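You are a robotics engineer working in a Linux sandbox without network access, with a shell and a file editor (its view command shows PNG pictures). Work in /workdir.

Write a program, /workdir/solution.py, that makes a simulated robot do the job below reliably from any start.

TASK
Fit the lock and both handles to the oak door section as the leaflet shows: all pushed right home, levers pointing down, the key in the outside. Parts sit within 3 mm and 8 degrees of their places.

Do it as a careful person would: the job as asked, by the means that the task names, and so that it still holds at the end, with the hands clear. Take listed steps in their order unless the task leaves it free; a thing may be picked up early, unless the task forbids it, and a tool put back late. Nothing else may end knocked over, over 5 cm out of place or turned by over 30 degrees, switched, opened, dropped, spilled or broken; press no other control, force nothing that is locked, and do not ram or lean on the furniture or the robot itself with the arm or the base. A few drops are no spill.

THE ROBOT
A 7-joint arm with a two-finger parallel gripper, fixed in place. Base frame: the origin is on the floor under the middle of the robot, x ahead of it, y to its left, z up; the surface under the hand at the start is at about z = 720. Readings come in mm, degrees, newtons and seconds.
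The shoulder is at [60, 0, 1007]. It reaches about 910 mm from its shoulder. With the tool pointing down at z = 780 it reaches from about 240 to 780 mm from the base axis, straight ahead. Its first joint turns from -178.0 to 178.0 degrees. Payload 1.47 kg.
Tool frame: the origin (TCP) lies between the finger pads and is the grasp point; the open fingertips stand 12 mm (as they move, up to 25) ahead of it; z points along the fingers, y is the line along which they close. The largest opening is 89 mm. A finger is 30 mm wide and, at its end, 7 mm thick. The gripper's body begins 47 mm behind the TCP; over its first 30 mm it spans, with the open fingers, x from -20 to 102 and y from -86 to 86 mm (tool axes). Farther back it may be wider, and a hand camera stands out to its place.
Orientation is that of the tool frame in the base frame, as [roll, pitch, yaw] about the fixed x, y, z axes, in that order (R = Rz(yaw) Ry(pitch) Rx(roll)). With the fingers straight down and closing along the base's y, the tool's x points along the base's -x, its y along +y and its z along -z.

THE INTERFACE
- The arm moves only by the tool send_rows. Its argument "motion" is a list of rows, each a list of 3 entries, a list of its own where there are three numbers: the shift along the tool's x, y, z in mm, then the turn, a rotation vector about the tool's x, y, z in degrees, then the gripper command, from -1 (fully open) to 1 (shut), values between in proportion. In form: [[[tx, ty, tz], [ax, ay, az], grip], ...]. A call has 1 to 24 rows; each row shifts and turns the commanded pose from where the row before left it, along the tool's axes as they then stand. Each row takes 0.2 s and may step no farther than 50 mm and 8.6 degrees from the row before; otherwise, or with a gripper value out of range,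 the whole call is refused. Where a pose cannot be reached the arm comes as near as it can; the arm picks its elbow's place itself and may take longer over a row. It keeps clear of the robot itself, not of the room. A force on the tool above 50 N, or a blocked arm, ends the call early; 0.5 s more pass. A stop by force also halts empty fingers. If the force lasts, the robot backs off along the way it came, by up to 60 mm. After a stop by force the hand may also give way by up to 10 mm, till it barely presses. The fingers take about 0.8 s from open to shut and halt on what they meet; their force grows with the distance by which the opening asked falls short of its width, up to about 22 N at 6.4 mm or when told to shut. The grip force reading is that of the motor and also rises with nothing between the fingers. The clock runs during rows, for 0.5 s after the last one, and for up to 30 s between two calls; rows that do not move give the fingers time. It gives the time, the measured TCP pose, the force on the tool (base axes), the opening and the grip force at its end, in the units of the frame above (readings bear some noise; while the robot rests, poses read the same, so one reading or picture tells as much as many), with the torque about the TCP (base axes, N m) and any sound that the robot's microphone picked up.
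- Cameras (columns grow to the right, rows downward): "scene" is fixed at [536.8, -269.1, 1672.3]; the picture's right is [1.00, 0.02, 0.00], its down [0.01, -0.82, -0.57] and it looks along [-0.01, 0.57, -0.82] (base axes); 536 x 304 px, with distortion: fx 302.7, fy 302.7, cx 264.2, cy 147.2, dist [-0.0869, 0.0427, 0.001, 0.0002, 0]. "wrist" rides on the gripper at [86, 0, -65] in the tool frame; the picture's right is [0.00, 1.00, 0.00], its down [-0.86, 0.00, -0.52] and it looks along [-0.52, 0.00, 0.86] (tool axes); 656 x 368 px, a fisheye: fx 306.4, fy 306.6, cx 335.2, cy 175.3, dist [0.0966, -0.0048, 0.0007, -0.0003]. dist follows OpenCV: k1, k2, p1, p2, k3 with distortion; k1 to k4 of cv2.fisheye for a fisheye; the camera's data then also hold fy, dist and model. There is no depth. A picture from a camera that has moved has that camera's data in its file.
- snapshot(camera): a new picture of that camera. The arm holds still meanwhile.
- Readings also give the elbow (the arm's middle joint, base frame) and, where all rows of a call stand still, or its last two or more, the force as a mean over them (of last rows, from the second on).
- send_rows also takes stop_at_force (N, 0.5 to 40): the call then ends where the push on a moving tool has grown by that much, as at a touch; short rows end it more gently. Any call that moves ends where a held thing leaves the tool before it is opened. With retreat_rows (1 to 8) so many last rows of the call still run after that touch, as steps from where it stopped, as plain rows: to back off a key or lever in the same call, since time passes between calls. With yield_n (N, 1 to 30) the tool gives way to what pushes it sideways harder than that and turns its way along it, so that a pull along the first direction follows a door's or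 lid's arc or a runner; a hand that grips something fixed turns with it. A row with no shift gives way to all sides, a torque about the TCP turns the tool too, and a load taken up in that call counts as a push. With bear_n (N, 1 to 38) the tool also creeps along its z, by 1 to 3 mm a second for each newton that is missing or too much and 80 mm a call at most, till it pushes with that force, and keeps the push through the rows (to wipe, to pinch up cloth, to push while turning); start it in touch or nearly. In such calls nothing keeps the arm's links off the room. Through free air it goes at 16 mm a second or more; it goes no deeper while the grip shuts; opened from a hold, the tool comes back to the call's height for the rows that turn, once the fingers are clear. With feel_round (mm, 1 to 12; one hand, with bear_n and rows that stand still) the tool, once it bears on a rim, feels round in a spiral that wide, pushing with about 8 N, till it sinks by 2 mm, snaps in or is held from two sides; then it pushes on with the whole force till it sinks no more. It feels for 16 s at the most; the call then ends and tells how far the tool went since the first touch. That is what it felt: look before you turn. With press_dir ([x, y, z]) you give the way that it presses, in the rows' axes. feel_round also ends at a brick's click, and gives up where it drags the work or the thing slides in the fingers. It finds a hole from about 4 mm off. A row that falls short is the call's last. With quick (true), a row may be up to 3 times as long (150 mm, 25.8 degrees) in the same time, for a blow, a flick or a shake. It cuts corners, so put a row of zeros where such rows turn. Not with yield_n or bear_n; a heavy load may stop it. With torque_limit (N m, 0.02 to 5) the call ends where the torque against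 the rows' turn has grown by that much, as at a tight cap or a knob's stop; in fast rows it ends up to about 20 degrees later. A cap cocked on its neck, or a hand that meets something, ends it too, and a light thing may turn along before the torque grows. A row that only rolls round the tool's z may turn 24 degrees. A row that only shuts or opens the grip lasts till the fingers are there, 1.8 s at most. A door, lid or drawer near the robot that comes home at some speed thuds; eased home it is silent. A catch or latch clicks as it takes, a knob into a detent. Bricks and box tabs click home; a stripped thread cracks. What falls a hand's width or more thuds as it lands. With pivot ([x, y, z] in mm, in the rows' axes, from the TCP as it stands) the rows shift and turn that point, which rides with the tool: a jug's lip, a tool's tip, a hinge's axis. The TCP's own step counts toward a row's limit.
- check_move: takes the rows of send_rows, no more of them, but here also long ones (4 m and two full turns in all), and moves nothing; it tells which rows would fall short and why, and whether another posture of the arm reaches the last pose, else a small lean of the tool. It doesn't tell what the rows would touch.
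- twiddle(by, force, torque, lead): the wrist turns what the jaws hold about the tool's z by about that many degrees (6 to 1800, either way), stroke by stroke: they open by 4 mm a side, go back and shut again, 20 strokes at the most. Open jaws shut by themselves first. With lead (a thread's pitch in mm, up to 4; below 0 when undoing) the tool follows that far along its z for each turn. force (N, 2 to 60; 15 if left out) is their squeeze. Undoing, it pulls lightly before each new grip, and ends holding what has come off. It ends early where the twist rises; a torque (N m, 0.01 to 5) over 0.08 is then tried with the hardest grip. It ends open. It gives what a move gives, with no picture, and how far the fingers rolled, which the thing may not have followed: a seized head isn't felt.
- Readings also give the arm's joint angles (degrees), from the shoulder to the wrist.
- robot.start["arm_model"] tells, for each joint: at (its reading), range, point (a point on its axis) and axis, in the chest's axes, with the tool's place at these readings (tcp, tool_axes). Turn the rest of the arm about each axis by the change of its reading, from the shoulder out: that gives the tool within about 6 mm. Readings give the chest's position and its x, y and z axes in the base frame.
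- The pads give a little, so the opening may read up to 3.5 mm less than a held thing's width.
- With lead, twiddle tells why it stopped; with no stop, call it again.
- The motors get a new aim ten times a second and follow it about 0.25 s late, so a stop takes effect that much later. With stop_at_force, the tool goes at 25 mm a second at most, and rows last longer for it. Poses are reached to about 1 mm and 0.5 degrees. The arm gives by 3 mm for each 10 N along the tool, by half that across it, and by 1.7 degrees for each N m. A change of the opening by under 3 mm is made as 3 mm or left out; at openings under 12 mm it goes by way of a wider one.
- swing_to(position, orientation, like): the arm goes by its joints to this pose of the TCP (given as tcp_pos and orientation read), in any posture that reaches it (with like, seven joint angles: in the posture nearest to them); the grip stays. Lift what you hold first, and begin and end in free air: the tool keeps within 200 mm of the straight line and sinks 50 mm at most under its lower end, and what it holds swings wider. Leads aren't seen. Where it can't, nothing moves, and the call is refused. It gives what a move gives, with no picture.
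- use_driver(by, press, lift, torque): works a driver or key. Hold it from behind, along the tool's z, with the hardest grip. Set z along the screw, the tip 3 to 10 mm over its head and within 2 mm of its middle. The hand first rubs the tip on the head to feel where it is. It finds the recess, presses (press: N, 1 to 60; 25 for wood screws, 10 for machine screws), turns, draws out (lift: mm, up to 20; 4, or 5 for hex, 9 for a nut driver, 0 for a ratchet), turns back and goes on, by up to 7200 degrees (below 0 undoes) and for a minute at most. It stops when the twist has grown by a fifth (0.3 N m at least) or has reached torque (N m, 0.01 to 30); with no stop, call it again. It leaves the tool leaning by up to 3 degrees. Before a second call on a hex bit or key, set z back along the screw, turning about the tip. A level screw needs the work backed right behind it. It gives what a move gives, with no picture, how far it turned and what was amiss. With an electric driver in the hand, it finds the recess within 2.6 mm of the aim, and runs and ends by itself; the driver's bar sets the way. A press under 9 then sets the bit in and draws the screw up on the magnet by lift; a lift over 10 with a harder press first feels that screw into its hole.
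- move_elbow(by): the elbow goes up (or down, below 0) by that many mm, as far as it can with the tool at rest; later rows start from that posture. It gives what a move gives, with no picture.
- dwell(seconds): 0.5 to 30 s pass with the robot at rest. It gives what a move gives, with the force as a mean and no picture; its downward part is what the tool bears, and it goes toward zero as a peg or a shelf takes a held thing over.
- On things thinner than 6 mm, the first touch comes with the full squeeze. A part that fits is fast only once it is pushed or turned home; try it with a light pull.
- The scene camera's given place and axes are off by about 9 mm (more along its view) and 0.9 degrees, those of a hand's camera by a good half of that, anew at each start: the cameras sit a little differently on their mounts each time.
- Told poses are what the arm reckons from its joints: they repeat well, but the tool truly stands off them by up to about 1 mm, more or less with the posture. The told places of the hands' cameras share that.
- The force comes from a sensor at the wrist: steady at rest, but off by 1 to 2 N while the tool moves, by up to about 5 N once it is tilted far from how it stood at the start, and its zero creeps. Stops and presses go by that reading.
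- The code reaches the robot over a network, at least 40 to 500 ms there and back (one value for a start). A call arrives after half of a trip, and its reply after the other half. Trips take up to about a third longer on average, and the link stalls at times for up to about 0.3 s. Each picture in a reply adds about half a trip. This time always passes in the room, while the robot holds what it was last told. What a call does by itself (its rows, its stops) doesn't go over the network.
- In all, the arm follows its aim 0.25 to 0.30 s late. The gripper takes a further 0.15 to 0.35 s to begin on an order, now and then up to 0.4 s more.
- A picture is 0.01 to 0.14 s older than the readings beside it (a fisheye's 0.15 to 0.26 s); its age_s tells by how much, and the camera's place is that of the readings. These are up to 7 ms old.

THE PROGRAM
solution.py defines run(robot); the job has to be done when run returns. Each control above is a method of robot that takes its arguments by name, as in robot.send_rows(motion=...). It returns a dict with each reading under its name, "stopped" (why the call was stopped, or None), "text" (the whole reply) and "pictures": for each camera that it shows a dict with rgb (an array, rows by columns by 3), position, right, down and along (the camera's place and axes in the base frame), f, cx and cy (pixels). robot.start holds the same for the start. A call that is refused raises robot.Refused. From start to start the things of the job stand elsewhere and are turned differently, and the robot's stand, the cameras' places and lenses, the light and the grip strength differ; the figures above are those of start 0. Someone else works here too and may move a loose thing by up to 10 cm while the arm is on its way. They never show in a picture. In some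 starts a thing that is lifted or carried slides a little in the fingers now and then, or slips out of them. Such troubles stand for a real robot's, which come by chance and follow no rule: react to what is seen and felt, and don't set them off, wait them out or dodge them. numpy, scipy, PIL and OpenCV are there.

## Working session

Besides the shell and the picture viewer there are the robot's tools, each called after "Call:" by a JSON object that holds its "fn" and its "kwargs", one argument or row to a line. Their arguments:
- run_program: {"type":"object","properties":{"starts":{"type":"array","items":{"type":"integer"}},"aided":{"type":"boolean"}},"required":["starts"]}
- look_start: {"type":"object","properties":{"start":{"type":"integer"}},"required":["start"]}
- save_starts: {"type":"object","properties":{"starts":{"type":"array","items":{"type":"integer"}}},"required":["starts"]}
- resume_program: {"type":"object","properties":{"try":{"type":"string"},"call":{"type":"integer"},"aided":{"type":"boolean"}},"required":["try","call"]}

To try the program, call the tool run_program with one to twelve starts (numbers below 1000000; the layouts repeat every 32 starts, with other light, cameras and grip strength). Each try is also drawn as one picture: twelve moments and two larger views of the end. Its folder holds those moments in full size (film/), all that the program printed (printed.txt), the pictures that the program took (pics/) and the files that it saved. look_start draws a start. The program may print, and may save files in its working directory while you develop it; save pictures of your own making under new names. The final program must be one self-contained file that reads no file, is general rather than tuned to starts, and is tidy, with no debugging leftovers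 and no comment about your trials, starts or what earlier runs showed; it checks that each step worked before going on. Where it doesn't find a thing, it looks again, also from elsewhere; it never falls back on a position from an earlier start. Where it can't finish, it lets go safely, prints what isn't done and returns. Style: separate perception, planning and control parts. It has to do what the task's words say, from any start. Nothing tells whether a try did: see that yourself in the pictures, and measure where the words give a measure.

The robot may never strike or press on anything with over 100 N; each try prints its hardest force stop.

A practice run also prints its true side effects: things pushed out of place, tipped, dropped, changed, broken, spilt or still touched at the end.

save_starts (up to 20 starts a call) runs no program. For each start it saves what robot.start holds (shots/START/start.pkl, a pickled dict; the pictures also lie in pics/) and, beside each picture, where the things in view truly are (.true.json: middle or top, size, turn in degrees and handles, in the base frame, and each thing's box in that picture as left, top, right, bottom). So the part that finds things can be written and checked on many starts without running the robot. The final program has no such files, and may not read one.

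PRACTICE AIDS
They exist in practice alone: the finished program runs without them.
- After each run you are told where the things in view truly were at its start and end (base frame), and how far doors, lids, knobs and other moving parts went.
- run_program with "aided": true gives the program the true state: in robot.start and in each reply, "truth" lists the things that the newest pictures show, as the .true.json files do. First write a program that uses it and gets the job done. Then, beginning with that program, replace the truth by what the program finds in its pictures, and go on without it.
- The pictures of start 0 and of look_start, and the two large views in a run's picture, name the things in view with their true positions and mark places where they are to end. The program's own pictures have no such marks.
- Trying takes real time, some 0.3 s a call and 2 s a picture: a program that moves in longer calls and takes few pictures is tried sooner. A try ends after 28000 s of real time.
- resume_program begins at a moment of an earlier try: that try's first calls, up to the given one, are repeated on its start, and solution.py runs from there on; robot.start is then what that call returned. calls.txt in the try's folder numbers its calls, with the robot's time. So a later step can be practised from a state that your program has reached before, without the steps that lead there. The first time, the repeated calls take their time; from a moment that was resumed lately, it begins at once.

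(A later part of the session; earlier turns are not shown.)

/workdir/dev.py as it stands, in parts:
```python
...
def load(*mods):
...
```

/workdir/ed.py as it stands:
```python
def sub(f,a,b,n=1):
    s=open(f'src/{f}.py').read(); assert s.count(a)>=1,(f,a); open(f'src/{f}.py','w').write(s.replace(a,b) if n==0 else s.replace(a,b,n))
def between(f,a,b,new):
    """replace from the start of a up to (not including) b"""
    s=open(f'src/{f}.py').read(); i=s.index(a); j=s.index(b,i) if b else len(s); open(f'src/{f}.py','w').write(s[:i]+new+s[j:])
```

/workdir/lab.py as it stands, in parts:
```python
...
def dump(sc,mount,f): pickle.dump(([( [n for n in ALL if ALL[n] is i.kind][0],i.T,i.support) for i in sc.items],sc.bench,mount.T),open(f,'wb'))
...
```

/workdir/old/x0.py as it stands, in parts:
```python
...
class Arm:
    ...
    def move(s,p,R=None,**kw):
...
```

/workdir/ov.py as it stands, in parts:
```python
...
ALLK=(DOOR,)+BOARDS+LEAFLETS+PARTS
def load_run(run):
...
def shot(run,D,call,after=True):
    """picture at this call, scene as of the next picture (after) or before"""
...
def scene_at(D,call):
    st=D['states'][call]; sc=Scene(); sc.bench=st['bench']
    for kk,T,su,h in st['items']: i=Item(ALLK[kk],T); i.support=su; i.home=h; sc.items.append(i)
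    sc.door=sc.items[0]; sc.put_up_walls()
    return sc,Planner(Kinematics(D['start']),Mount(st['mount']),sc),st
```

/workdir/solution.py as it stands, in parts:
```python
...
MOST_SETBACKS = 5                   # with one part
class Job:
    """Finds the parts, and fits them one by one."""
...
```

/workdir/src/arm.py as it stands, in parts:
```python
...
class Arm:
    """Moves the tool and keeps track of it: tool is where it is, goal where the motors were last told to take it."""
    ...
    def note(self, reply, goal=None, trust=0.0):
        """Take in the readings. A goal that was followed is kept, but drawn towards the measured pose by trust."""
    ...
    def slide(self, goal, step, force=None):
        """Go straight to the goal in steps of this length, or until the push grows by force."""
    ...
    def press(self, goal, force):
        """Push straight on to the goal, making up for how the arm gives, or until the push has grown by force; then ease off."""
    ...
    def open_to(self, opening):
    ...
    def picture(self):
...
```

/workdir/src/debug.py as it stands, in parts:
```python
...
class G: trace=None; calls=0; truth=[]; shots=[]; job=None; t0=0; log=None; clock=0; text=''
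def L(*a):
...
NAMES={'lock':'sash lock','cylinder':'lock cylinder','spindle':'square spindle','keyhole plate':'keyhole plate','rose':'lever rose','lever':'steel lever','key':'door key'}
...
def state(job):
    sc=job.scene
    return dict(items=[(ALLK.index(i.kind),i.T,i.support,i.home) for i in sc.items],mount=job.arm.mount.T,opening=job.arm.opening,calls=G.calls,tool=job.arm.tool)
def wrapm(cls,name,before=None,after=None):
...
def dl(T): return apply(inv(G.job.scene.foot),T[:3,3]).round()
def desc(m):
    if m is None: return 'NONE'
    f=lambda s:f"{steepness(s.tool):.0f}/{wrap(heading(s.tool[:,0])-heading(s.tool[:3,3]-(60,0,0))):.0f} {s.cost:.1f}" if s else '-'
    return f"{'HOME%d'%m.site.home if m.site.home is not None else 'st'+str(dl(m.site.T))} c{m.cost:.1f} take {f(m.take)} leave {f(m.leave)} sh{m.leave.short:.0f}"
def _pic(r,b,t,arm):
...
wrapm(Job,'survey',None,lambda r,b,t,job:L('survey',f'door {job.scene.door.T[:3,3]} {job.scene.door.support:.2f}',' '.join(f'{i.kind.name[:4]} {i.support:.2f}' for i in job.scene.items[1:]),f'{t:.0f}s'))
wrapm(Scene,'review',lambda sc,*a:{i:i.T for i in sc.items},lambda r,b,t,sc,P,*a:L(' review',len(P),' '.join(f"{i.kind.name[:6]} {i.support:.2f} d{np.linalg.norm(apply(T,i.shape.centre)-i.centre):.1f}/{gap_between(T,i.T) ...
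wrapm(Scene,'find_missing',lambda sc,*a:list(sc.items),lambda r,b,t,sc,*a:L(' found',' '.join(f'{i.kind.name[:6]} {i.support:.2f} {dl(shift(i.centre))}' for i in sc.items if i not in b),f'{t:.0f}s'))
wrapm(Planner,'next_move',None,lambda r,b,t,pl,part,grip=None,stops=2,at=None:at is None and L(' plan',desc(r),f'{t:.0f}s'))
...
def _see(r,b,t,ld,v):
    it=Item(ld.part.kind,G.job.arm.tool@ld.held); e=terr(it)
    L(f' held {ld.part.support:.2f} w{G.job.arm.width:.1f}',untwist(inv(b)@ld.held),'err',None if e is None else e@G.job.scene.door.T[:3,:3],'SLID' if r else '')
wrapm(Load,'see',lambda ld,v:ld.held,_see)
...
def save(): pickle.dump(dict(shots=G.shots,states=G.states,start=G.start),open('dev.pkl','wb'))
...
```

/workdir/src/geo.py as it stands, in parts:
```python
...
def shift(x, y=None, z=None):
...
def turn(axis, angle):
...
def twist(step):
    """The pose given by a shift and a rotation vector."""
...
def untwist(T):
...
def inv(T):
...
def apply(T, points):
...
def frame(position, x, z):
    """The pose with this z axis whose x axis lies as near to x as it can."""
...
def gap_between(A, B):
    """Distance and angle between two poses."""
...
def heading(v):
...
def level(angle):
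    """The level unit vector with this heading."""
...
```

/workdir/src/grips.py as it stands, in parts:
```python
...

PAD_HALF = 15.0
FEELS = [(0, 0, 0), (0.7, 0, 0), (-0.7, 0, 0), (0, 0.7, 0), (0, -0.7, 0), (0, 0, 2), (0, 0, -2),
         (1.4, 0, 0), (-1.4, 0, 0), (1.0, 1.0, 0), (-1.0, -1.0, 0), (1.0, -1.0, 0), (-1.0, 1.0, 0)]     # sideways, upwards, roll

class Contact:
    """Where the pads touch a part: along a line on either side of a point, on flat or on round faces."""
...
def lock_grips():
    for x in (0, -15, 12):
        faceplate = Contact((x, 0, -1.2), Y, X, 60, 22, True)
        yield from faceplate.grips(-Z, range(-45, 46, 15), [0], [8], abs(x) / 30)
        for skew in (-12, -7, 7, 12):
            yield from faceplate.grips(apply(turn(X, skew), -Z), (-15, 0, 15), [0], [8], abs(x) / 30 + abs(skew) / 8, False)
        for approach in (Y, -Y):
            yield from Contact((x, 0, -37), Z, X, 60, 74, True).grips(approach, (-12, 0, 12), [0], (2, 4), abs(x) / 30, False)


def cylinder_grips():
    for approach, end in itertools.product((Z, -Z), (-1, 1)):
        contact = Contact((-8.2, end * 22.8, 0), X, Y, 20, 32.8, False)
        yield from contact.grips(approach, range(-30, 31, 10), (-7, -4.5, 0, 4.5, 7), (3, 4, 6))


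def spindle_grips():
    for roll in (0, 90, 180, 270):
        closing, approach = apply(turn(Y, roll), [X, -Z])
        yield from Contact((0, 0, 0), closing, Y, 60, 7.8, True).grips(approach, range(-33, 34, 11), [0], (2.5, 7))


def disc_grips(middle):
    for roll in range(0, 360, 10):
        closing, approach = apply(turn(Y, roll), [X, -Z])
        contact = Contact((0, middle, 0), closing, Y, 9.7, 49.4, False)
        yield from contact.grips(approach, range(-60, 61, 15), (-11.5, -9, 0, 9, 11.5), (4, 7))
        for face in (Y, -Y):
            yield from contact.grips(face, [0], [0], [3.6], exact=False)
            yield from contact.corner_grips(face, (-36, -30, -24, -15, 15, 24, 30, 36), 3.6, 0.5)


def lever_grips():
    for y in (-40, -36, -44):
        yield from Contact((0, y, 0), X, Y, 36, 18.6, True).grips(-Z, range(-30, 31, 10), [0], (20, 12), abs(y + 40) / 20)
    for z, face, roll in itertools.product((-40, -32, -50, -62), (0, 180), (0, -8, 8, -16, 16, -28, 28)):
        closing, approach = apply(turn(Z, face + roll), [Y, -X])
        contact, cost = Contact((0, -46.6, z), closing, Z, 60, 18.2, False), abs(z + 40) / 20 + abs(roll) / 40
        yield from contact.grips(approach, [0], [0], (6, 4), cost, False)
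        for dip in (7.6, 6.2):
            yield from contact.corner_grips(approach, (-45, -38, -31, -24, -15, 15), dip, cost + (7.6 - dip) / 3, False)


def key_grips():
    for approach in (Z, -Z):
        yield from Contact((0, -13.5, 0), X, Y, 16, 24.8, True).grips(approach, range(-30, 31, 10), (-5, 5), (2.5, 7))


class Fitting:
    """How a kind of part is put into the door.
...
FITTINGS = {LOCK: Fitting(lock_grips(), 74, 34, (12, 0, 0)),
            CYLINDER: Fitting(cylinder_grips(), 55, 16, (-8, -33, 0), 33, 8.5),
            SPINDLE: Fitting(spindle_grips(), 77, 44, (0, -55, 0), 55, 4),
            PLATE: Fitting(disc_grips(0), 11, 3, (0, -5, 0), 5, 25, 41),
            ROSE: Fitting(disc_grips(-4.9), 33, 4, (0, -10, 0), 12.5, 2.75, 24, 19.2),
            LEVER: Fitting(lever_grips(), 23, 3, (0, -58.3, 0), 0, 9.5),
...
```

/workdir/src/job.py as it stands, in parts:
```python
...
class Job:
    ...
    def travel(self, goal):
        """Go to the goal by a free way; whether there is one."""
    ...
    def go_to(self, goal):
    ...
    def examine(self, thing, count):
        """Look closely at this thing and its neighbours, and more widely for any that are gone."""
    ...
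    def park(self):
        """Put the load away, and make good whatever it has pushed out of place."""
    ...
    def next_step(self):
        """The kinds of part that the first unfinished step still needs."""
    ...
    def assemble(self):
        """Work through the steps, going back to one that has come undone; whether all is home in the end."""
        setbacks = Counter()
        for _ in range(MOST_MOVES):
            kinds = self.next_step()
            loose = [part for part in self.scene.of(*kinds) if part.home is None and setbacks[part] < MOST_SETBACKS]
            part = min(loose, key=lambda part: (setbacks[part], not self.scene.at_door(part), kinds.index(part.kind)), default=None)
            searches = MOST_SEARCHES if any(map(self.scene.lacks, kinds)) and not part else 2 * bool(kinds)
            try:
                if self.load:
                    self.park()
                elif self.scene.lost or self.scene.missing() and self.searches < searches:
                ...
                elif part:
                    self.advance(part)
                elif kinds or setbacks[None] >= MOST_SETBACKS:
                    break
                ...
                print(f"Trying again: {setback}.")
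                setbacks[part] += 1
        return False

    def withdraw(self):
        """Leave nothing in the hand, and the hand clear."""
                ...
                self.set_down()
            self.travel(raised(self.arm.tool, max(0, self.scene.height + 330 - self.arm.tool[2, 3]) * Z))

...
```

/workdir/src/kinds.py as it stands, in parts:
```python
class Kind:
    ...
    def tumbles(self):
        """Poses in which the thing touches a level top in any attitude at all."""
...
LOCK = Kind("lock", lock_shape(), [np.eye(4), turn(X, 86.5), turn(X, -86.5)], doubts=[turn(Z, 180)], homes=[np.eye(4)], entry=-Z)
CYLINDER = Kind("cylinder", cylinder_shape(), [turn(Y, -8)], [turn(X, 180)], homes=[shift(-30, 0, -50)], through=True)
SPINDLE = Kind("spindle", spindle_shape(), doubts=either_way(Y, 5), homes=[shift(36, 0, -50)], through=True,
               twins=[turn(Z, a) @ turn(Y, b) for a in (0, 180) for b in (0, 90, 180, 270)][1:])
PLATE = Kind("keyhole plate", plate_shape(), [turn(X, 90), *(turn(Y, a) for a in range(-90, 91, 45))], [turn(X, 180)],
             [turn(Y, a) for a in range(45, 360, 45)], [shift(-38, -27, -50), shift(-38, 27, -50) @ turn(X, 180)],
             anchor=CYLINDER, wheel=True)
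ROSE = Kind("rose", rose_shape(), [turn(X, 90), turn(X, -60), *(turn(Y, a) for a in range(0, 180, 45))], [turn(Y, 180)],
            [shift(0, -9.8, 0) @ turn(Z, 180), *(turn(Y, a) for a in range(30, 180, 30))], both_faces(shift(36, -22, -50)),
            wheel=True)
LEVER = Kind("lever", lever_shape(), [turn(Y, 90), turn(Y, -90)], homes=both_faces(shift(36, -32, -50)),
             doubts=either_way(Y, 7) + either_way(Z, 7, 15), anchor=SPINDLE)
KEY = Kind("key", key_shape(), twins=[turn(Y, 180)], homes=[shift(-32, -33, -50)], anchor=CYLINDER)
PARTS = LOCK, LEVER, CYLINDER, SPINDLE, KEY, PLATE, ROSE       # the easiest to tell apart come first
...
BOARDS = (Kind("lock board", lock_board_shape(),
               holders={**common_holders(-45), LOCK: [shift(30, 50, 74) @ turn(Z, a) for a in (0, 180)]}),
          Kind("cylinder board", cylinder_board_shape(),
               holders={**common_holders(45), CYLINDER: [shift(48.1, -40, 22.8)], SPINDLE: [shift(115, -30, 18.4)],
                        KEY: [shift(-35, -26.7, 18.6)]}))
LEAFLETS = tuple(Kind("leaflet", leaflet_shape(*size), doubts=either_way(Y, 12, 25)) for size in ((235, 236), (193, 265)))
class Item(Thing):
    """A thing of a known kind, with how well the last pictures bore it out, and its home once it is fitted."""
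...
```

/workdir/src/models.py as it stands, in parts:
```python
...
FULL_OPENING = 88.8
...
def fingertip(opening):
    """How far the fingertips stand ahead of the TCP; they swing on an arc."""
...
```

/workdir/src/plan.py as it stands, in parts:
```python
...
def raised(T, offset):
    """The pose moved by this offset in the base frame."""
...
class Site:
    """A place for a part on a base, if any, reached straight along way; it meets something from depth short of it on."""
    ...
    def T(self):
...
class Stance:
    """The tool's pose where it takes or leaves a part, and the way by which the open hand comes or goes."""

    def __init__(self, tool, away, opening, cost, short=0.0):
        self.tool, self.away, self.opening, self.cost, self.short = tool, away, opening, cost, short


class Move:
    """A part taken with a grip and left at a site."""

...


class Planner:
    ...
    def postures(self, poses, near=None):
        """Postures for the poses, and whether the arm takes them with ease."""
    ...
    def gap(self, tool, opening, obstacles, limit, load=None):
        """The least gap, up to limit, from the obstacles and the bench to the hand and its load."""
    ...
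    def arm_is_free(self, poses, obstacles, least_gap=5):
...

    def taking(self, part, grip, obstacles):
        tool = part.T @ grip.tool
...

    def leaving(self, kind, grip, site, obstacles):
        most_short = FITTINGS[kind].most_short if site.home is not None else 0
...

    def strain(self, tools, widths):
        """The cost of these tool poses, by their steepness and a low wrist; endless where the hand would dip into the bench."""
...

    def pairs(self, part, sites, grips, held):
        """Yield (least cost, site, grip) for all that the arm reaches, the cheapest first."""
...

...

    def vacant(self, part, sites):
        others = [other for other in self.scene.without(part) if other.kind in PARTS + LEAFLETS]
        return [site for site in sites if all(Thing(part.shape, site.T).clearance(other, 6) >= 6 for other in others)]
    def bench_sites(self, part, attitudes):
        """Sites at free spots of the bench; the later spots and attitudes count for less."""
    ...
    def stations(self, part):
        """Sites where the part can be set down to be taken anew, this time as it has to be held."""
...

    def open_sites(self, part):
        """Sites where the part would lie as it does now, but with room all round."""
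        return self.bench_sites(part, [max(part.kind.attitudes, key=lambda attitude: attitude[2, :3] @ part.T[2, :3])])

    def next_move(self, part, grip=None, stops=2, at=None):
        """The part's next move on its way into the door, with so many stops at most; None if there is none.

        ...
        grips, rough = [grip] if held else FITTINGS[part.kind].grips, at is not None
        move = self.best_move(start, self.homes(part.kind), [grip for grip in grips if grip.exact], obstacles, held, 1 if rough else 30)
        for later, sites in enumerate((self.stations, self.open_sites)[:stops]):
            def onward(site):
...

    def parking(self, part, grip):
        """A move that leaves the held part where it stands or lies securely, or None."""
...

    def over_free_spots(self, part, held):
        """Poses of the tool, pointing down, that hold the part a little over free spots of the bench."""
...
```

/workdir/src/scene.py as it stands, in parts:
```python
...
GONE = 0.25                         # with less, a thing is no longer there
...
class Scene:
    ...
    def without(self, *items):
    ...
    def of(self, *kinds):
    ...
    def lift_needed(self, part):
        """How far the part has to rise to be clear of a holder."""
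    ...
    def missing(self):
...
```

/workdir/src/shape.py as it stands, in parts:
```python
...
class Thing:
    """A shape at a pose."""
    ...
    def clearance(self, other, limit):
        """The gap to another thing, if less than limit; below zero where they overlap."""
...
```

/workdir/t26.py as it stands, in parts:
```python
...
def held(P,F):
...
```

```bash
cd /workdir && python3 - <<'E'
from ed import *
sub('job','''                elif kinds or setbacks[None] >= MOST_SETBACKS:''','''                elif kinds or setbacks[None, 0] >= 3:''')
sub('job','''                setbacks[part] += 1''','''                setbacks[part or (None, len(kinds))] += 1''')
sub('plan','''    """The tool's pose where it takes or leaves a part, and the way by which the open hand comes or goes."""

    def __init__(self, tool, away, opening, cost, short=0.0):
        self.tool, self.away, self.opening, self.cost, self.short = tool, away, opening, cost, short''','''    """The tool's pose where it takes or leaves a part, and the way by which the open hand comes or goes.

    A part that is taken comes free by the shift lift; one that is left is still short of its site by short.
    """

    def __init__(self, tool, away, opening, cost):
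        self.tool, self.away, self.opening, self.cost, self.lift, self.short = tool, away, opening, cost, None, 0.0''')
sub('plan','''"""A part taken with a grip and left at a site."""''','''"""A part taken with a grip and left at a site, or just anywhere if that is None."""''')
between('plan','    def taking(self','    def leaving','''    def lifts(self, part, obstacles):
        """The shifts by which the part comes free: straight up if it can, else aslant."""
        def room(way):
            return min(Thing(part.shape, raised(part.T, way)).clearance(other, 0) for other in obstacles)

        least, up = room(0 * Z) - 1.5, self.scene.lift_needed(part) * Z
        ways = [up] + [up + lean * level(angle) for lean in (20, 60) for angle in range(0, 360, 45)]
        free = (way for way in ways if all(room(share * way) >= least for share in (0.1, 0.25, 0.5, 1)))
        first = next(free, up)
        return [up] if first is up else [first, *itertools.islice(free, 2)]

    def taking(self, part, grip, lifts, obstacles):
        tool = part.T @ grip.tool
        stance = self.stance(tool, part, grip.width, (grip.width + 16, grip.width + 9), obstacles)
        for lift in lifts if stance else ():
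            way_up = [raised(tool, share * lift) for share in (0.3, 0.6, 1)]
            if all(self.gap(T, grip.width, obstacles, 1) >= 1 for T in way_up) and self.arm_is_free(way_up[-1:], obstacles):
                stance.lift = lift
                return stance
        return None

''')
between('plan','    def pairs(self','    def vacant','''    def grip_costs(self, part, grips):
        tools, widths = np.array([grip.tool for grip in grips]), np.array([grip.width for grip in grips])
        return np.array([grip.cost for grip in grips]) + (0 if part is None else self.strain(part.T @ tools, widths))

    def pairs(self, part, sites, grips, take):
        """Yield (least cost, site, grip) for all that the arm reaches, the cheapest first; the part is None if it is held."""
        costs = self.grip_costs(part, grips)
        grips, costs = list(itertools.compress(grips, np.isfinite(costs))), costs[np.isfinite(costs)]
        tools, widths = np.reshape([grip.tool for grip in grips], (-1, 4, 4)), np.array([grip.width for grip in grips])
        ends = np.array([site.T @ tools for site in sites])
        costs = np.array([costs + site.cost + self.strain(poses, widths) for site, poses in zip(sites, ends)])
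        costs[np.einsum("sgij,j,si->sg", ends[..., :3, :3], self.mount.T[:3, 3], [site.way for site in sites]) > 20] = np.inf
        order = np.transpose(np.unravel_index(np.argsort(costs, None)[:np.isfinite(costs).sum()], costs.shape))
        possible, known = np.ones(len(grips), bool), np.full(len(grips), part is None)
        while len(order := order[possible[order[:, 1]]]):
            new = np.unique(order[:100, 1][~known[order[:100, 1]]])
            if len(new):
                possible[new], known[new] = self.postures(part.T @ tools[new])[1], True
                continue
            batch, order = order[:100], order[100:]
            for s, k in batch[self.postures(ends[batch[:, 0], batch[:, 1]])[1]]:
                possible[k] = part is None or take(grips[k]) is not None
                yield costs[s, k], sites[s], grips[k] if possible[k] else None

    def best_move(self, part, sites, grips, obstacles, held, rivals, onward=lambda site: 0):
        """The cheapest of the first few ways to bring the part to one of the sites; onward tells the cost from a site on."""
        lifts = [] if held else self.lifts(part, obstacles)
        take = lru_cache(None)(lambda grip: None if held else self.taking(part, grip, lifts, obstacles))
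        moves, rests, pairs = [], {}, self.pairs(None if held else part, sites, grips, take) if sites and grips else ()
        for cost, site, grip in itertools.islice(pairs, 2500 if rivals == 1 else 12000):
            if len(moves) >= rivals or len(rests) > 24:
                break
            if grip and np.isfinite(rests.get(site, 0)):
                leave = self.leaving(part.kind, grip, site, obstacles)
                if leave and site not in rests:
                    rests[site] = onward(site)
                if leave and np.isfinite(rests[site]):
                    moves.append(Move(grip, take(grip), site, leave, cost + leave.cost + rests[site] + (0 if held else take(grip).cost)))
        return min(moves, key=lambda move: move.cost, default=None)

    def homes(self, kind):
        """The sites in the door that still lack a part of this kind."""
        door, taken = self.scene.door, [item.home for item in self.scene.of(kind)]
        return [Site(home @ twin, door, sign * (door.T @ home)[:3, :3] @ kind.entry, FITTINGS[kind].depth, home=k)
                for k, home in enumerate(self.scene.homes(kind)) if k not in taken
                for twin in kind.twins for sign in (1, -1)[:1 + kind.through]]

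    def entered(self, part):
        """The home that the part has begun to go into, or None."""
        return next((site.home for site in self.homes(part.kind) if np.all(np.less(gap_between(site.T, part.T), (site.depth, 6)))), None)

''')
sub('plan','''        others = [other for other in self.scene.without(part) if other.kind in PARTS + LEAFLETS]''','''        others = [other for other in self.scene.without(part) if other.kind in PARTS + LEAFLETS and other.home is None]''')
between('plan','    def open_sites','    def next_move','''    def open_sites(self, part):
        """Sites where the part would lie much as it does now, but with room all round."""
        attitudes = {tuple(T[2].round(2) + 0): T for T in (attitude @ twin for attitude in part.kind.attitudes for twin in part.kind.twins)}
        return self.bench_sites(part, sorted(attitudes.values(), key=lambda T: -T[2, :3] @ part.T[2, :3])[:2])

''')
sub('plan','''        move = self.best_move(start, self.homes(part.kind), [grip''','''        move = self.best_move(start, self.vacant(part, self.homes(part.kind)), [grip''')
between('plan','    def parking','    def over_free_spots','''    def clearing(self, part):
        """A move that merely takes the part, with any grip that serves; None if there is none."""
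        grips, obstacles = FITTINGS[part.kind].grips, self.obstacles(part)
        costs, lifts = self.grip_costs(part, grips), self.lifts(part, obstacles)
        for k in np.argsort(costs)[:np.isfinite(costs).sum()]:
            if take := self.taking(part, grips[k], lifts, obstacles):
                return Move(grips[k], take, None, None, costs[k])
        return None

    def parking(self, part, grip, in_doubt):
        """A move that leaves the held part where it stands or lies securely, or None."""
        sites = self.open_sites(part) + ([] if in_doubt else self.stations(part))
        return self.best_move(part, sites, [grip], self.obstacles(part), True, 8)

''')
sub('grips','''            yield from Contact((x, 0, -37), Z, X, 60, 74, True).grips(approach, (-12, 0, 12), [0], (2, 4), abs(x) / 30, False)
''','''            yield from Contact((x, 0, -37), Z, X, 60, 74, True).grips(approach, (-12, 0, 12), [0], (2, 4), abs(x) / 30, False)
    for x in (-50, 0, 50):
        yield from Contact((x, 0, -55), Y, X, 40, 13, True).grips(Z, range(-90, 91, 30), [0], [8], ODD, False)
        yield from Contact((1.5 * x, 0, -1.2), Y, X, 36, 22, True).grips(-Z, range(-90, 91, 30), [0], [8], ODD, False)
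        for approach in (Y, -Y):
            yield from Contact((x, 0, -37), Z, X, 40, 74, True).grips(approach, range(-90, 91, 30), [0], (2, 4), ODD, False)
''')
sub('grips','''(-7, -4.5, 0, 4.5, 7), (3, 4, 6))
''','''(-7, -4.5, 0, 4.5, 7), (3, 4, 6))
        yield from contact.grips(approach, (-90, -65, -45, 45, 65, 90), [0], [4], ODD, False)
    for y in (-20, 0, 20):
        yield from Contact((0, y, 0), Z, Y, 24, 16.5, False).grips(X, range(0, 360, 30), [0], [5], ODD, False)
    yield from Contact((-8, 0, 0), Y, X, 30, 65.6, True).grips(Z, range(0, 360, 30), [0], [3], ODD, False)
''')
sub('grips','''range(-33, 34, 11), [0], (2.5, 7))
''','''range(-33, 34, 11), [0], (2.5, 7))
        for y in (-42, -22, 22, 42):
            yield from Contact((0, y, 0), closing, Y, 24, 7.8, True).grips(approach, range(-90, 91, 18), [0], (2.5, 5), ODD, False)
''')
sub('grips','''(-36, -30, -24, -15, 15, 24, 30, 36), 3.6, 0.5)
''','''(-36, -30, -24, -15, 15, 24, 30, 36), 3.6, 0.5)
        yield from Contact(middle * Y - 17 * approach, Y, closing, 20, 9.7, True).grips(approach, (-30, 0, 30), [0], [4], ODD, False)
''')
sub('grips','''cost + (7.6 - dip) / 3, False)
''','''cost + (7.6 - dip) / 3, False)
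    for roll in range(0, 360, 20):
        closing, approach = apply(turn(Z, roll), [Y, -X])
        for z in (-30, -65, -100):
            yield from Contact((0, -46.6, z), closing, Z, 28, 18.2, False).grips(approach, range(-90, 91, 30), [0], [5], ODD, False)
        closing, approach = apply(turn(Y, roll), [X, -Z])
        yield from Contact((0, -16, 0), closing, Y, 30, 18.6, False).grips(approach, range(-90, 91, 30), [0], [5], ODD, False)
''')
sub('grips','''range(-30, 31, 10), (-5, 5), (2.5, 7))
''','''range(-30, 31, 10), (-5, 5), (2.5, 7))
    for closing, approach, width in ((X, Z, 24.8), (Z, X, 7.8)):
        yield from Contact((0, -13.5, 0), closing, Y, 16, width, True).grips(approach, range(0, 360, 20), [0], (2.5, 5), ODD, False)
''')
sub('grips','''PAD_HALF = 15.0
''','''PAD_HALF = 15.0
ODD = 3.0                           # the cost of grips that are meant for parts in odd places
''')
sub('kinds','''[turn(Y, -8)], [turn(X, 180)], homes=[shift(-30, 0, -50)], through=True)''','''[turn(Y, -8), turn(X, 90)], [turn(X, 180)], homes=[shift(-30, 0, -50)], through=True)''')
# debug
sub('debug','''    return f"{'HOME%d'%m''','''    if m.site is None: return f'CLEAR c{m.cost:.1f} take {f(m.take)}'
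    return f"{'HOME%d'%m''')
sub('debug','''+(' GONE' if i in r else '')''','''+(' GONE' if i not in sc.items else '')''')
sub('debug','''wrapm(Scene,'find_missing',lambda sc,*a:list(sc.items),lambda r,b,t,sc,*a:L(' found',' '.join(f'{i.kind.name[:6]} {i.support:.2f} {dl(shift(i.centre))}' for i in sc.items if i not in b),f'{t:.0f}s'))''','''def allerr(i,P):
    e=[np.linalg.norm(i.centre-x['centre']) for s in G.shots[-len(P):] for x in s['truth'] if x['name']==NAMES.get(i.kind.name,i.kind.name)]
    return min(e,default=-1)
wrapm(Scene,'find_missing',lambda sc,*a,**k:list(sc.items),lambda r,b,t,sc,P,*a,**k:L(' found',' '.join(f'{i.kind.name[:6]} {i.support:.2f} {dl(shift(i.centre))} up{i.T[2,:3].round(2)} e{allerr(i,P):.0f}' if i.kind in PARTS and k else i.kind.name[:4] for i in sc.items if i not in b),f'{t:.0f}s'))
wrapm(Scene,'seek',None,lambda r,b,t,sc,kind,spots,P,o,tumbled=False:tumbled and L('  tumbled',kind.name,len(spots),r and f'{r.support:.2f} e{allerr(r,P):.0f}',f'{t:.0f}s'))
wrapm(Scene,'find_hanging',None,lambda r,b,t,sc,p,P:p.home is not None and L('  hanging',p.kind.name,f'{p.support:.2f}'))
wrapm(Planner,'clearing',None,lambda r,b,t,*a:L(' clearing',desc(r),f'{t:.0f}s'))
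wrapm(Planner,'parking',None,lambda r,b,t,*a:L(' parking',desc(r),f'{t:.0f}s'))
def _search(job,*a):
    G.states[G.calls]=dict(state(job),bench=job.scene.bench); save(); L('== search',[i.kind.name for i in job.scene.lost],[k.name for k in job.scene.missing()])
wrapm(Job,'search',_search)''')
sub('debug',"""'SLID' if r else '')""","""'SLID' if len(ld.views)==1 and len(ld.supports)>1 else '','DOUBT' if ld.in_doubt else '')""")
sub('debug',"""calls=G.calls,tool=job.arm.tool)""","""calls=G.calls,tool=job.arm.tool,lost=[(ALLK.index(i.kind),i.T,i.support,i.home) for i in sc.lost])""")
sub('debug',"""        sc.door=sc.items[0];""","""        for k,T,s,h in R.get('lost',[]): i=Item(ALLK[k],T); i.home=h; sc.lost.append(i)
        sc.door=sc.items[0];""")
E
cat > t50.py <<'E'
from ov import *
print({k.name:(len(FITTINGS[k].grips),len(k.tumbles)) for k in PARTS})
run='042_start5'; D=load_run(run); print([ (s['call']) for s in D['shots'] if 660<s['call']<700], sorted(D['states'])[-16:])
sc,pl,st=scene_at(D,663)
P=[shot(run,D,s['call'])[0] for s in D['shots'] if 663<s['call']<800 and not s['held']][-6:]
for s in D['shots']:
    if 663<s['call']<800 and not s['held']: print(s['call'],[t['centre'] for t in s['truth'] if 'lever' in t['name'] and 'steel' in t['name']])
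E
python3 t50.py
```

```text
{'lock': (438, 4800), 'lever': (2660, 4800), 'cylinder': (872, 2520), 'spindle': (816, 816), 'key': (256, 2544), 'keyhole plate': (7560, 2520), 'rose': (7560, 2544)}
[665, 667, 670, 675, 678, 683, 685, 687, 690, 692, 695, 697] [513, 585, 627, 663, 705, 986, 1001, 1011, 1022, 1033, 1044, 1055, 1066, 1077, 1087, 1098]
665 [[557.0, 319.0, 779.0], [488.0, 89.0, 733.0]]
667 [[557.0, 319.0, 779.0], [488.0, 89.0, 733.0]]
670 [[557.0, 319.0, 779.0], [488.0, 89.0, 733.0]]
675 [[557.0, 319.0, 779.0], [488.0, 89.0, 733.0]]
678 [[557.0, 319.0, 779.0], [488.0, 89.0, 733.0]]
683 [[557.0, 319.0, 779.0], [488.0, 89.0, 733.0]]
685 [[557.0, 319.0, 779.0], [488.0, 89.0, 733.0]]
687 [[557.0, 319.0, 779.0], [488.0, 89.0, 733.0]]
690 [[557.0, 319.0, 779.0], [488.0, 88.0, 733.0]]
710 [[557.0, 319.0, 779.0], [263.0, 458.0, 791.0]]
712 [[557.0, 319.0, 779.0], [263.0, 458.0, 791.0]]
715 [[557.0, 319.0, 779.0], [263.0, 458.0, 791.0]]
719 [[557.0, 319.0, 779.0], [263.0, 458.0, 791.0]]
721 [[557.0, 319.0, 779.0], [263.0, 458.0, 791.0]]
723 [[557.0, 319.0, 779.0], [263.0, 458.0, 791.0]]
726 [[557.0, 319.0, 779.0], [263.0, 458.0, 791.0]]
```

```bash
cd /workdir && cat > xdrop.py <<'E'

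# ---- practice only: let parts fall on purpose, to exercise the recovery ----
import random
class S: left=None; count=Counter(); per=3; rng=random.Random(); skip=set(); kinds=None
_pick=Job.pick
def pick(job,part,move):
    S.left=None
    _pick(job,part,move)
    if S.count[part.kind]<S.per*(len(part.kind.homes)+1)//2 and S.rng.random()<0.85:
        n=S.rng.random(); S.left=int(45*n) if move.site is not None and move.site.home is not None else int(28*n)
Job.pick=pick
_send=Arm.send
def send(arm,poses,**o):
    job=G.job
    if job.load and S.left is not None and not o:
        if S.left<len(poses):
            k=S.left; S.left=None; S.count[job.load.part.kind]+=1
            rows,goal=[],arm.goal; w=min(arm.width+14,FULL_OPENING)
            for i,T in enumerate(poses[:k+3]):
                st=untwist(inv(goal)@T); rows.append([st[:3].round(1).tolist(),st[3:].round(2).tolist(),1.0 if i<k-2 else 1-2*w/FULL_OPENING]); goal=goal@twist(rows[-1][0]+rows[-1][1])
            rows=rows[:22]+[[[0,0,0],[0,0,0],1-2*w/FULL_OPENING]]*2
            arm.note(arm.robot.send_rows(motion=rows)); L('DROP',job.load.part.kind.name,dl(arm.tool))
            _send(arm,[arm.goal]*3); return False
        S.left-=len(poses)
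    return _send(arm,poses,**o)
Arm.send=send
_asm=Job.assemble
def assemble(job):
    global STEPS
    while not _asm(job):
        kinds=job.next_step(); L('FAILED',[k.name for k in kinds])
        if not kinds: return False
        job.withdraw(); job.searches=9
        STEPS=[tuple(k for k in ks if k not in kinds and not (SPINDLE in kinds and k is LEVER) and not (CYLINDER in kinds and k in (KEY,PLATE))) for ks in STEPS]
        if LOCK in kinds: return False
    return True
Job.assemble=assemble
E
python3 build.py dev run=042_start5 call=663
```

```text
(no output)
```

Call:
{"fn": "resume_program", "kwargs": {
  "try": "runs/042_start5",
  "call": 663,
  "aided": true
}}

```text
start 5: the program ran to its end; ended at 2373 s after 318 calls; force stops 0; side effects: none; picture: runs/043_start5/film.png
truly, at the start (base frame, mm): sash lock middle [275.0, 611.0, 772.0], turned -45.0 degrees; square spindle middle [786.0, 205.0, 747.0], turned -52.0 degrees; lock cylinder middle [734.0, 150.0, 751.0], turned -52.0 degrees; lever rose middle [191.0, 646.0, 734.0], turned 135.0 degrees; keyhole plate middle [335.0, 537.0, 754.0], turned -45.0 degrees; steel lever middle [370.0, 459.0, 735.0], turned -137.0 degrees; lever rose middle [453.0, 179.0, 745.0], turned 35.0 degrees; keyhole plate middle [665.0, 204.0, 754.0], turned -52.0 degrees; steel lever middle [488.0, 89.0, 733.0], turned 129.0 degrees; door key middle [667.0, 113.0, 747.0], turned -52.0 degrees
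truly, at the end (base frame, mm): sash lock middle [513.0, 364.0, 879.0], turned -45.0 degrees; lock cylinder middle [485.0, 338.0, 860.0], turned -46.0 degrees; lever rose middle [524.0, 404.0, 860.0], turned 135.0 degrees; keyhole plate middle [466.0, 357.0, 859.0], turned -45.0 degrees; steel lever middle [495.0, 432.0, 806.0], turned 135.0 degrees; lever rose middle [553.0, 375.0, 860.0], turned -45.0 degrees; keyhole plate middle [505.0, 318.0, 859.0], turned -45.0 degrees; steel lever middle [582.0, 347.0, 807.0], turned -45.0 degrees; door key middle [514.0, 318.0, 859.0], turned -45.0 degrees; lock board middle [289.0, 554.0, 752.0], turned -44.0 degrees; leaflet middle [832.0, 410.0, 853.0], turned -44.0 degrees; cylinder board middle [678.0, 157.0, 752.0], turned -52.0 degrees
truly, parts that move: brown sample box lid flap turns from 90 (shut) to 0 (open) degrees: 0 at the start, 0 to 0 on the way, 0 at the end
All parts are fitted and home.
```

```bash
cd /workdir; ./lv 043_start5 | head -70; python3 fin.py 043; grep -c swing runs/043_start5/calls.txt
```

```text
[663] == search [] ['lever']
[689] review 12 lock b 0.72 d0.6/0 cylind 0.69 d0.4/0 leafle 0.59 d2.0/1 key 0.80 d1.8/1 lever 0.54 d1.1/2 2s
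[689] tumbled lever 197 0.47 e1 131s
[689] found lever 0.47 [ -0. -64. 59.] up[ 0. -0.2 1. ] e1 142s
[689] inspect 4 spindl0 0.56 -1.0(-0.4) PROUD [] LOST [] 2s
[689] == lever at [ -0. -64. 59.] clock 1717 cpu 150 wall 187
[698] review 3 lever 0.41 d0.6/1 1s
[698] tumbled lever 8 0.41 e2 5s
[698] plan HOME1 c0.8 take 18/-77 0.0 leave 30/88 0.0 sh0 0s
[711] picked F [-0.5 0. -2. ]
[711] carry HOME1 c0.4 take - leave 30/88 0.0 sh0
[723] touch 0.6 3.00 
[727] aim [ 0.6 -0.9 0.1] [ 0.2 -0.2 -0.2]
[729] aim [ 0.3 -1.3 0.1] [ 0.2 -0.2 -0.3]
[732] lead 15.0 -> 15.2 F [-0.1 -0.3 -1.7] off [ 0.3 -1.3 0.1]
[739] touch 2 2.00 
[742] press 10 moved [ -0.2 -11.2 0.8] left [ 0.2 -6.9 -0.1]
[744] touch 1.5 0.10 
[748] push lever 10
[756] slide stop 10.9 short F [-0.6 1.3 -0.8]
[757] press 10 moved [-0.7 -5.9 4.3] left [-0.1 -3.7 -2. ]
[768] inspect 4 spindl0 0.49 -1.3(-0.4) lever1 0.55 -0.7(-0.0) PROUD [] LOST [] 3s
[768] == lever at [-212. -176. 16.] clock 1914 cpu 162 wall 400
[777] review 3 lever 0.58 d1.3/2 1s
[777] plan st[-95. 214. 124.] c7.0 take 30/25 1.2 leave 52/24 0.0 sh0 1s
[784] review 2 0s
[799] picked F [-0.9 0.2 -1.5]
[799] carry st[-95. 214. 124.] c1.4 take - leave 50/21 0.1 sh0
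[803] aim [-0.4 -0.6 -1. ] [-0.1 0.2 0. ]
[805] aim [-0.3 -1.1 -1.1] [-0.1 0.2 0. ]
[809] lead -1.5 -> 1.2 F [-0.5 0.9 -0.1] off [-0.3 -1.1 -1.1]
[813] == lever at [-116. 234. 72.] clock 2031 cpu 166 wall 494
[822] review 3 lock b 0.69 d0.8/0 lever 0.60 d1.1/0 1s
[822] plan HOME0 c0.0 take 0/114 0.0 leave 2/-78 0.0 sh0 1s
[835] picked F [-0.7 0.1 -2.1]
[835] carry HOME0 c0.0 take - leave 2/-78 0.0 sh0
[848] touch 0.6 3.30 
[852] aim [-1.4 0.1 0.3] [0.1 0. 0. ]
[854] aim [ 0.6 -0.1 0.4] [0.1 0. 0. ]
[857] lead 0.0 -> 2.0 F [ 0.1 -3.3 -1.4] off [ 0.6 -0.1 0.4]
[861] press 10 moved [0.1 0. 0. ] left [-0.1 5. -0.2]
[865] touch 1.5 1.60 
[869] push lever 10
[876] press 10 moved [1.2 5.7 0.6] left [-1.1 -1.3 -0.6]
[887] inspect 4 lever0 0.56 -0.5(2.1) lever1 0.53 -1.9(-1.4) PROUD ['lever'] LOST [] 2s
[887] push lever 10
[892] press 10 moved [-0.3 -4.7 -0.2] left [-0.6 -0.1 -0.2]
[903] inspect 4 lever0 0.58 -1.2(0.7) lever1 0.56 -1.0(0.0) PROUD [] LOST [] 3s
[903] == key at [ -68. -286. 25.] clock 2215 cpu 176 wall 700
[912] review 3 cylind 0.69 d0.8/0 key 0.73 d1.6/1 0s
[912] plan HOME0 c0.3 take 0/-61 0.3 leave 0/-78 0.0 sh0 1s
[925] picked F [-0.1 -0.2 -0.4]
[925] carry HOME0 c0.0 take - leave 0/-78 0.0 sh0
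[936] touch 0.6 3.40 
[940] aim [ 0.1 0.8 -0.2] [ 0.2 0. -0. ]
[942] aim [-0.1 1. -0.2] [ 0.2 0. -0. ]
[945] lead 0.0 -> 0.6 F [-0.1 0.2 -0.5] off [-0.1 1. -0.2]
[949] touch 1.5 0.80 
[953] push key 10
[960] press 10 moved [-0.8 8.1 0.6] left [ 0.4 0.5 -0.1]
[971] inspect 4 key0 0.70 0.0(0.7) lever0 0.56 -1.3(0.7) lever1 0.54 -1.1(0.0) PROUD [] L
[981] inspect 4 key0 0.70 0.0(0.7) lever0 0.55 -1.3(0.7) lever1 0.56 -1.0(0.0) PROUD [] L
[981] route None 0s q [ 56. 52.4 -0.4 37.1 -21.2 107.1 -54.5]
[981] END clock 2372 cpu 185 wall 845
043_start5 lock0:0.8 spin0:1.1 cyli0:1.9 rose1:1.0 keyh1:1.6 rose0:1.2 keyh0:0.8 leve1:0.7 leve0:1.8 key0:1.2
70
```

```bash
cd /workdir && tail -qn1 runs/042_start*/log.txt; ls -l --time-style=full-iso runs/042_start*/log.txt | awk '{print $7,$9}'; nproc; uptime; sed -n '664,720p' runs/043_start5/calls.txt | tr '\n' ';'
```

```text
[894] END clock 1943 cpu 124 wall 1802
[662] END clock 1744 cpu 147 wall 1532
[1105] END clock 2901 cpu 192 wall 2489
[835] END clock 1716 cpu 132 wall 1701
[857] END clock 2158 cpu 127 wall 2002
[1149] END clock 2516 cpu 176 wall 2277
05:33:22.206249663 runs/042_start0/log.txt
05:29:03.030241650 runs/042_start3/log.txt
05:44:52.126270995 runs/042_start5/log.txt
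05:31:53.534246922 runs/042_start7/log.txt
05:36:44.494255918 runs/042_start8/log.txt
05:41:19.582264423 runs/042_start9/log.txt
2
 06:54:52 up  5:26,  0 users,  load average: 0.06, 0.06, 0.08
664 1676.4 s swing_to;665 1676.9 s snapshot;666 1679.8 s swing_to;667 1680.2 s snapshot;668 1683.1 s swing_to;669 1683.7 s snapshot;670 1686.4 s swing_to;671 1686.9 s snapshot;672 1689.7 s swing_to;673 1690.2 s snapshot;674 1693.2 s swing_to;675 1693.7 s snapshot;676 1695.9 s swing_to;677 1696.5 s snapshot;678 1698.9 s swing_to;679 1699.4 s snapshot;680 1702.6 s swing_to;681 1705.0 s swing_to;682 1705.5 s snapshot;683 1707.7 s swing_to;684 1708.2 s snapshot;685 1713.0 s swing_to;686 1713.5 s snapshot;687 1715.6 s swing_to;688 1717.3 s swing_to;689 1717.8 s snapshot;690 1750.8 s swing_to;691 1753.5 s swing_to;692 1754.0 s snapshot;693 1756.3 s swing_to;694 1758.2 s swing_to;695 1758.7 s snapshot;696 1761.8 s swing_to;697 1764.4 s swing_to;698 1764.8 s snapshot;699 1773.8 s send_rows;700 1774.9 s send_rows;701 1779.7 s swing_to;702 1780.1 s snapshot;703 1783.6 s send_rows;704 1784.1 s snapshot;705 1789.3 s send_rows;706 1789.8 s snapshot;707 1791.9 s send_rows;708 1793.1 s send_rows;709 1793.6 s snapshot;710 1798.9 s send_rows;711 1799.3 s snapshot;712 1805.9 s send_rows;713 1811.8 s send_rows;714 1816.0 s send_rows;715 1816.4 s snapshot;716 1819.5 s send_rows;717 1820.7 s send_rows;718 1821.9 s send_rows;719 1823.1 s send_rows;720 1824.3 s send_rows;
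```

```bash
cd /workdir && python3 - <<'E'
from ed import *
sub('job','''            self.travel(raised(self.arm.tool, max(0, self.scene.height + 330 - self.arm.tool[2, 3]) * Z))''','''            if (rise := self.scene.height + 330 - self.arm.tool[2, 3]) > 0:
                self.travel(raised(self.arm.tool, rise * Z))''')
E
cat > t51.py <<'E'
from ov import *
rng=np.random.default_rng(int(sys.argv[1])); import collections
res=collections.defaultdict(list); bad=[]
for run in sys.argv[2:]:
    D=load_run(run); L=[l for l in open(f'runs/{run}/log.txt') if '== ' in l]; seen=set()
    for l in L:
        name=l.split('== ')[1].split(' at')[0]; c=int(l[1:l.index(']')])
        if name in seen: continue
        seen.add(name)
        for trial in range(4):
            sc,pl,st=scene_at(D,c); kind=[k for k in PARTS if k.name==name][0]; part=[p for p in sc.of(kind) if p.home is None][0]; others=sc.without(part)
            for _ in range(5000):
                base=[sc.door,*sc.of(*BOARDS)][rng.choice(3,p=(.5,.25,.25))]; xy=apply(base.T,(rng.uniform(-190,190),rng.uniform(-130,130),0))
                T0=kind.rests[rng.integers(len(kind.rests))] if trial<3 else kind.tumbles[rng.integers(len(kind.tumbles))]
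                if trial<3 and (kind is LOCK and T0[2,2]>.9 or kind.wheel and abs(T0[2,1])<.1 or kind is CYLINDER and abs(T0[2,1])>.9): continue
                for h in (0,8.8,10.7):
                    part.T=shift(xy[0],xy[1],sc.height+h)@T0; g=min(part.clearance(o,30) for o in others)
                    if g>=0: break
                if g>=0 and (g<25 if trial<3 else g<3) and np.abs(sc.bench-part.centre)[:,:2].max(1).min()<(60 if h==0 else 200): break
            t=time.process_time(); m=pl.next_move(part); t1=time.process_time()-t; how='plan'
            if m is None: m=pl.clearing(part); how='clear' if m else 'NONE'
            res[name].append(f"{how if how!='plan' else ''}{m.cost if m else 0:.0f}{'t' if trial==3 else ''}({time.process_time()-t:.0f}s)")
            if how!='plan': bad.append((run,c,name,part.T)); print(run,c,name,how,apply(inv(base.T),part.centre).round(),base.kind.name,'up',part.T[2,:3],flush=True)
for k,v in res.items(): print(k,*v)
pickle.dump(bad,open(f'bad{sys.argv[1]}.pkl','wb'))
E
(timeout 550 python3 t51.py 1 042_start0 042_start7 > o1.txt 2>&1 &  timeout 550 python3 t51.py 2 042_start8 042_start9 > o2.txt 2>&1; wait); cat o1.txt o2.txt
```

```text
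042_start0 33 lock NONE [-91.  88.  10.] lock board up [0.   1.   0.06]
042_start0 136 cylinder clear [  29.  123. -183.] door up [0.14 0.   0.99]
042_start0 136 cylinder NONE [-45. -31.   8.] lock board up [0.14 0.   0.99]
042_start0 136 cylinder clear [137.  60.  29.] lock board up [-0.91  0.42 -0.02]
042_start0 200 spindle NONE [ 176.   10. -175.] door up [0. 0. 1.]
042_start0 200 spindle clear [-124.  -80. -130.] door up [0.4  0.85 0.35]
042_start0 813 key NONE [128. 113.  -5.] cylinder board up [0. 0. 1.]
042_start0 813 key NONE [169.  79.   5.] lock board up [0. 0. 1.]
042_start7 103 cylinder NONE [ 149.  105. -183.] door up [0.14 0.   0.99]
042_start7 103 cylinder clear [147.   1.   9.] lock board up [0.14 0.   0.99]
042_start7 103 cylinder clear [ 165.  117. -183.] door up [0.14 0.   0.99]
042_start7 103 cylinder clear [ 129.   63. -157.] door up [ 0.08 -0.88  0.46]
042_start7 166 spindle NONE [-49.  55.   8.] cylinder board up [ 0.62 -0.05  0.79]
042_start7 756 key NONE [ 147.   41. -177.] door up [0. 0. 1.]
042_start7 756 key NONE [  59. -119.   -4.] cylinder board up [0. 0. 1.]
lock NONE0(1s) 10(1s) 10(1s) 6t(1s) 10(0s) 10(0s) 10(0s) 1t(1s)
cylinder clear3(18s) NONE0(1s) 3(1s) clear4t(1s) NONE0(0s) clear1(3s) clear3(20s) clear1t(1s)
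spindle NONE0(2s) 3(0s) 3(0s) clear4t(1s) 3(0s) 12(1s) 2(1s) NONE0t(0s)
keyhole plate 5(5s) 5(3s) 5(2s) 4t(6s) 5(4s) 5(3s) 13(6s) 3t(5s)
rose 12(9s) 11(2s) 8(11s) 3t(2s) 3(3s) 10(31s) 16(15s) 6t(18s)
lever 9(6s) 10(3s) 9(3s) 1t(1s) 14(2s) 8(3s) 7(1s) 9t(2s)
key 1(0s) NONE0(0s) NONE0(0s) 3t(0s) NONE0(1s) 7(1s) NONE0(0s) 2t(0s)
042_start8 136 cylinder NONE [ 40. 122.  -0.] cylinder board up [0.14 0.   0.99]
042_start8 136 cylinder NONE [ 145.   15. -172.] door up [0.14 0.   0.99]
042_start8 777 key NONE [ -18.   91. -186.] door up [0. 0. 1.]
042_start8 777 key NONE [  79.   60. -175.] door up [0. 0. 1.]
042_start8 777 key NONE [43. 88. 28.] lock board up [0.53 0.84 0.14]
042_start9 33 lock clear [  69.  103. -155.] door up [-0.17 -0.98  0.05]
042_start9 101 cylinder clear [178.  24.   8.] cylinder board up [0.14 0.   0.99]
042_start9 101 cylinder NONE [-112.  112. -183.] door up [0.14 0.   0.99]
042_start9 165 spindle NONE [170. -51.   5.] lock board up [0. 0. 1.]
042_start9 227 keyhole plate NONE [ 170.   40. -185.] door up [0. 1. 0.]
042_start9 371 rose NONE [ 172.   61. -179.] door up [0. 1. 0.]
042_start9 552 lever clear [ 159. -129.   44.] cylinder board up [ 0.81 -0.26 -0.52]
042_start9 1071 key NONE [ -43.  -50. -175.] door up [0. 0. 1.]
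042_start9 1071 key NONE [-128.  -31. -153.] door up [0.08 0.9  0.42]
lock 10(0s) 10(1s) 10(0s) 10t(0s) 10(0s) 10(0s) 10(0s) clear3t(0s)
cylinder 4(1s) NONE0(0s) NONE0(1s) 3t(3s) clear0(1s) 2(2s) NONE0(0s) 3t(1s)
spindle 3(0s) 2(1s) 3(0s) 2t(1s) 2(1s) 2(1s) NONE0(2s) 3t(1s)
keyhole plate 5(5s) 7(3s) 6(3s) 6t(24s) 5(3s) 6(8s) NONE0(2s) 5t(4s)
rose 20(3s) 3(2s) 4(2s) 5t(4s) 4(2s) 15(2s) NONE0(4s) 9t(13s)
lever 8(1s) 7(1s) 9(4s) 7t(2s) 6(1s) 15(1s) 9(5s) clear4t(4s)
key 1(0s) NONE0(0s) NONE0(0s) NONE0t(0s) 10(1s) 7(1s) NONE0(0s) NONE0t(0s)
```

```bash
cd /workdir && cat > x27.py <<'E'

def assemble(job):
    sc,arm,pl=job.scene,job.arm,job.planner
    def tr(p): 
        return [(x['centre'],x['yaw'],x['tilt']) for x in G.truth if x['name']==NAMES[p.kind.name] and np.linalg.norm(p.centre-x['centre'])<70]
    for kind in (KEY,SPINDLE,CYLINDER,ROSE,LEVER)[KA::2]:
        part=sc.of(kind)[0]
        try:
            job.examine(part,2)
            if kind in (KEY,SPINDLE,CYLINDER):
                job.pick(part,pl.clearing(part)); job.load.in_doubt=True; job.park(); job.examine(part,2)
            for F,ang in ((4,0),(9,90)):
                o=apply(part.T,part.shape.outline); c=part.centre if kind not in(KEY,LEVER) else apply(part.T,(0,-13,0) if kind is KEY else (0,-46,-35)); top=o[np.linalg.norm((o-c)[:,:2],axis=1)<26][:,2].max()
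                T=frame(np.r_[c[:2],top+fingertip(0)],level(heading(c)),-Z)
                arm.open_to(0); job.go_to(raised(T,40*Z)); arm.picture(); L('before',kind.name,tr(part))
                arm.slide(raised(T,6*Z),4,4); f0=arm.force
                arm.press(raised(T,-5*Z),F); L('pressed',arm.force-f0,(arm.tool-T)[:3,3])
                way=level(heading(c)+180+ang)
                arm.send([raised(arm.goal,k*2*way) for k in range(1,16)],bear_n=F); L('dragged',way*30,arm.force-f0,(arm.tool-T)[:3,3])
                arm.slide(raised(arm.tool,50*Z),8); arm.picture(); L('after',tr(part)); part.T=raised(part.T,25*way)
                try: job.examine(part,2)
                except Setback: part=min(sc.of(kind),key=lambda p:np.linalg.norm(p.centre-part.centre))
        except Setback as e:
            if job.load: job.park()
    return True
Job.assemble=assemble
KA=0
E
sed -i 's/(KEY,SPINDLE,CYLINDER,ROSE,LEVER)\[KA::2\]/(KEY,SPINDLE,CYLINDER,ROSE)/' x27.py; python3 build.py dev run=042_start0 call=33 extra=x27.py
```

```text
(no output)
```

Call:
{"fn": "resume_program", "kwargs": {
  "try": "runs/042_start0",
  "call": 33,
  "aided": true
}}

```text
start 0: the program ran to its end; ended at 703 s after 275 calls; force stops 1, the hardest at 50 N; side effects: none; picture: runs/044_start0/film.png
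truly, at the start (base frame, mm): sash lock middle [322.0, 627.0, 772.0], turned -58.0 degrees; square spindle middle [792.0, 146.0, 747.0], turned -42.0 degrees; lock cylinder middle [750.0, 84.0, 751.0], turned -42.0 degrees; lever rose middle [389.0, 368.0, 745.0], turned -162.0 degrees; keyhole plate middle [364.0, 541.0, 754.0], turned -58.0 degrees; steel lever middle [226.0, 367.0, 730.0], turned 128.0 degrees; lever rose middle [510.0, 235.0, 745.0], turned 64.0 degrees; keyhole plate middle [673.0, 125.0, 754.0], turned -42.0 degrees; steel lever middle [459.0, 165.0, 729.0], turned -4.0 degrees; door key middle [691.0, 36.0, 747.0], turned -42.0 degrees; lock board middle [323.0, 568.0, 752.0], turned -58.0 degrees
truly, at the end (base frame, mm): sash lock middle [322.0, 627.0, 772.0], turned -58.0 degrees; square spindle middle [613.0, 231.0, 724.0], turned -142.0 degrees; lock cylinder middle [540.0, 131.0, 727.0], turned -164.0 degrees; lever rose middle [389.0, 368.0, 745.0], turned -162.0 degrees; keyhole plate middle [364.0, 541.0, 754.0], turned -58.0 degrees; steel lever middle [226.0, 367.0, 730.0], turned 128.0 degrees; lever rose middle [524.0, 199.0, 732.0], turned 27.0 degrees; keyhole plate middle [673.0, 125.0, 754.0], turned -42.0 degrees; steel lever middle [457.0, 164.0, 730.0], turned -3.0 degrees; door key middle [129.0, 434.0, 724.0], turned 77.0 degrees; lock board middle [323.0, 568.0, 752.0], turned -58.0 degrees
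All parts are fitted and home.
```

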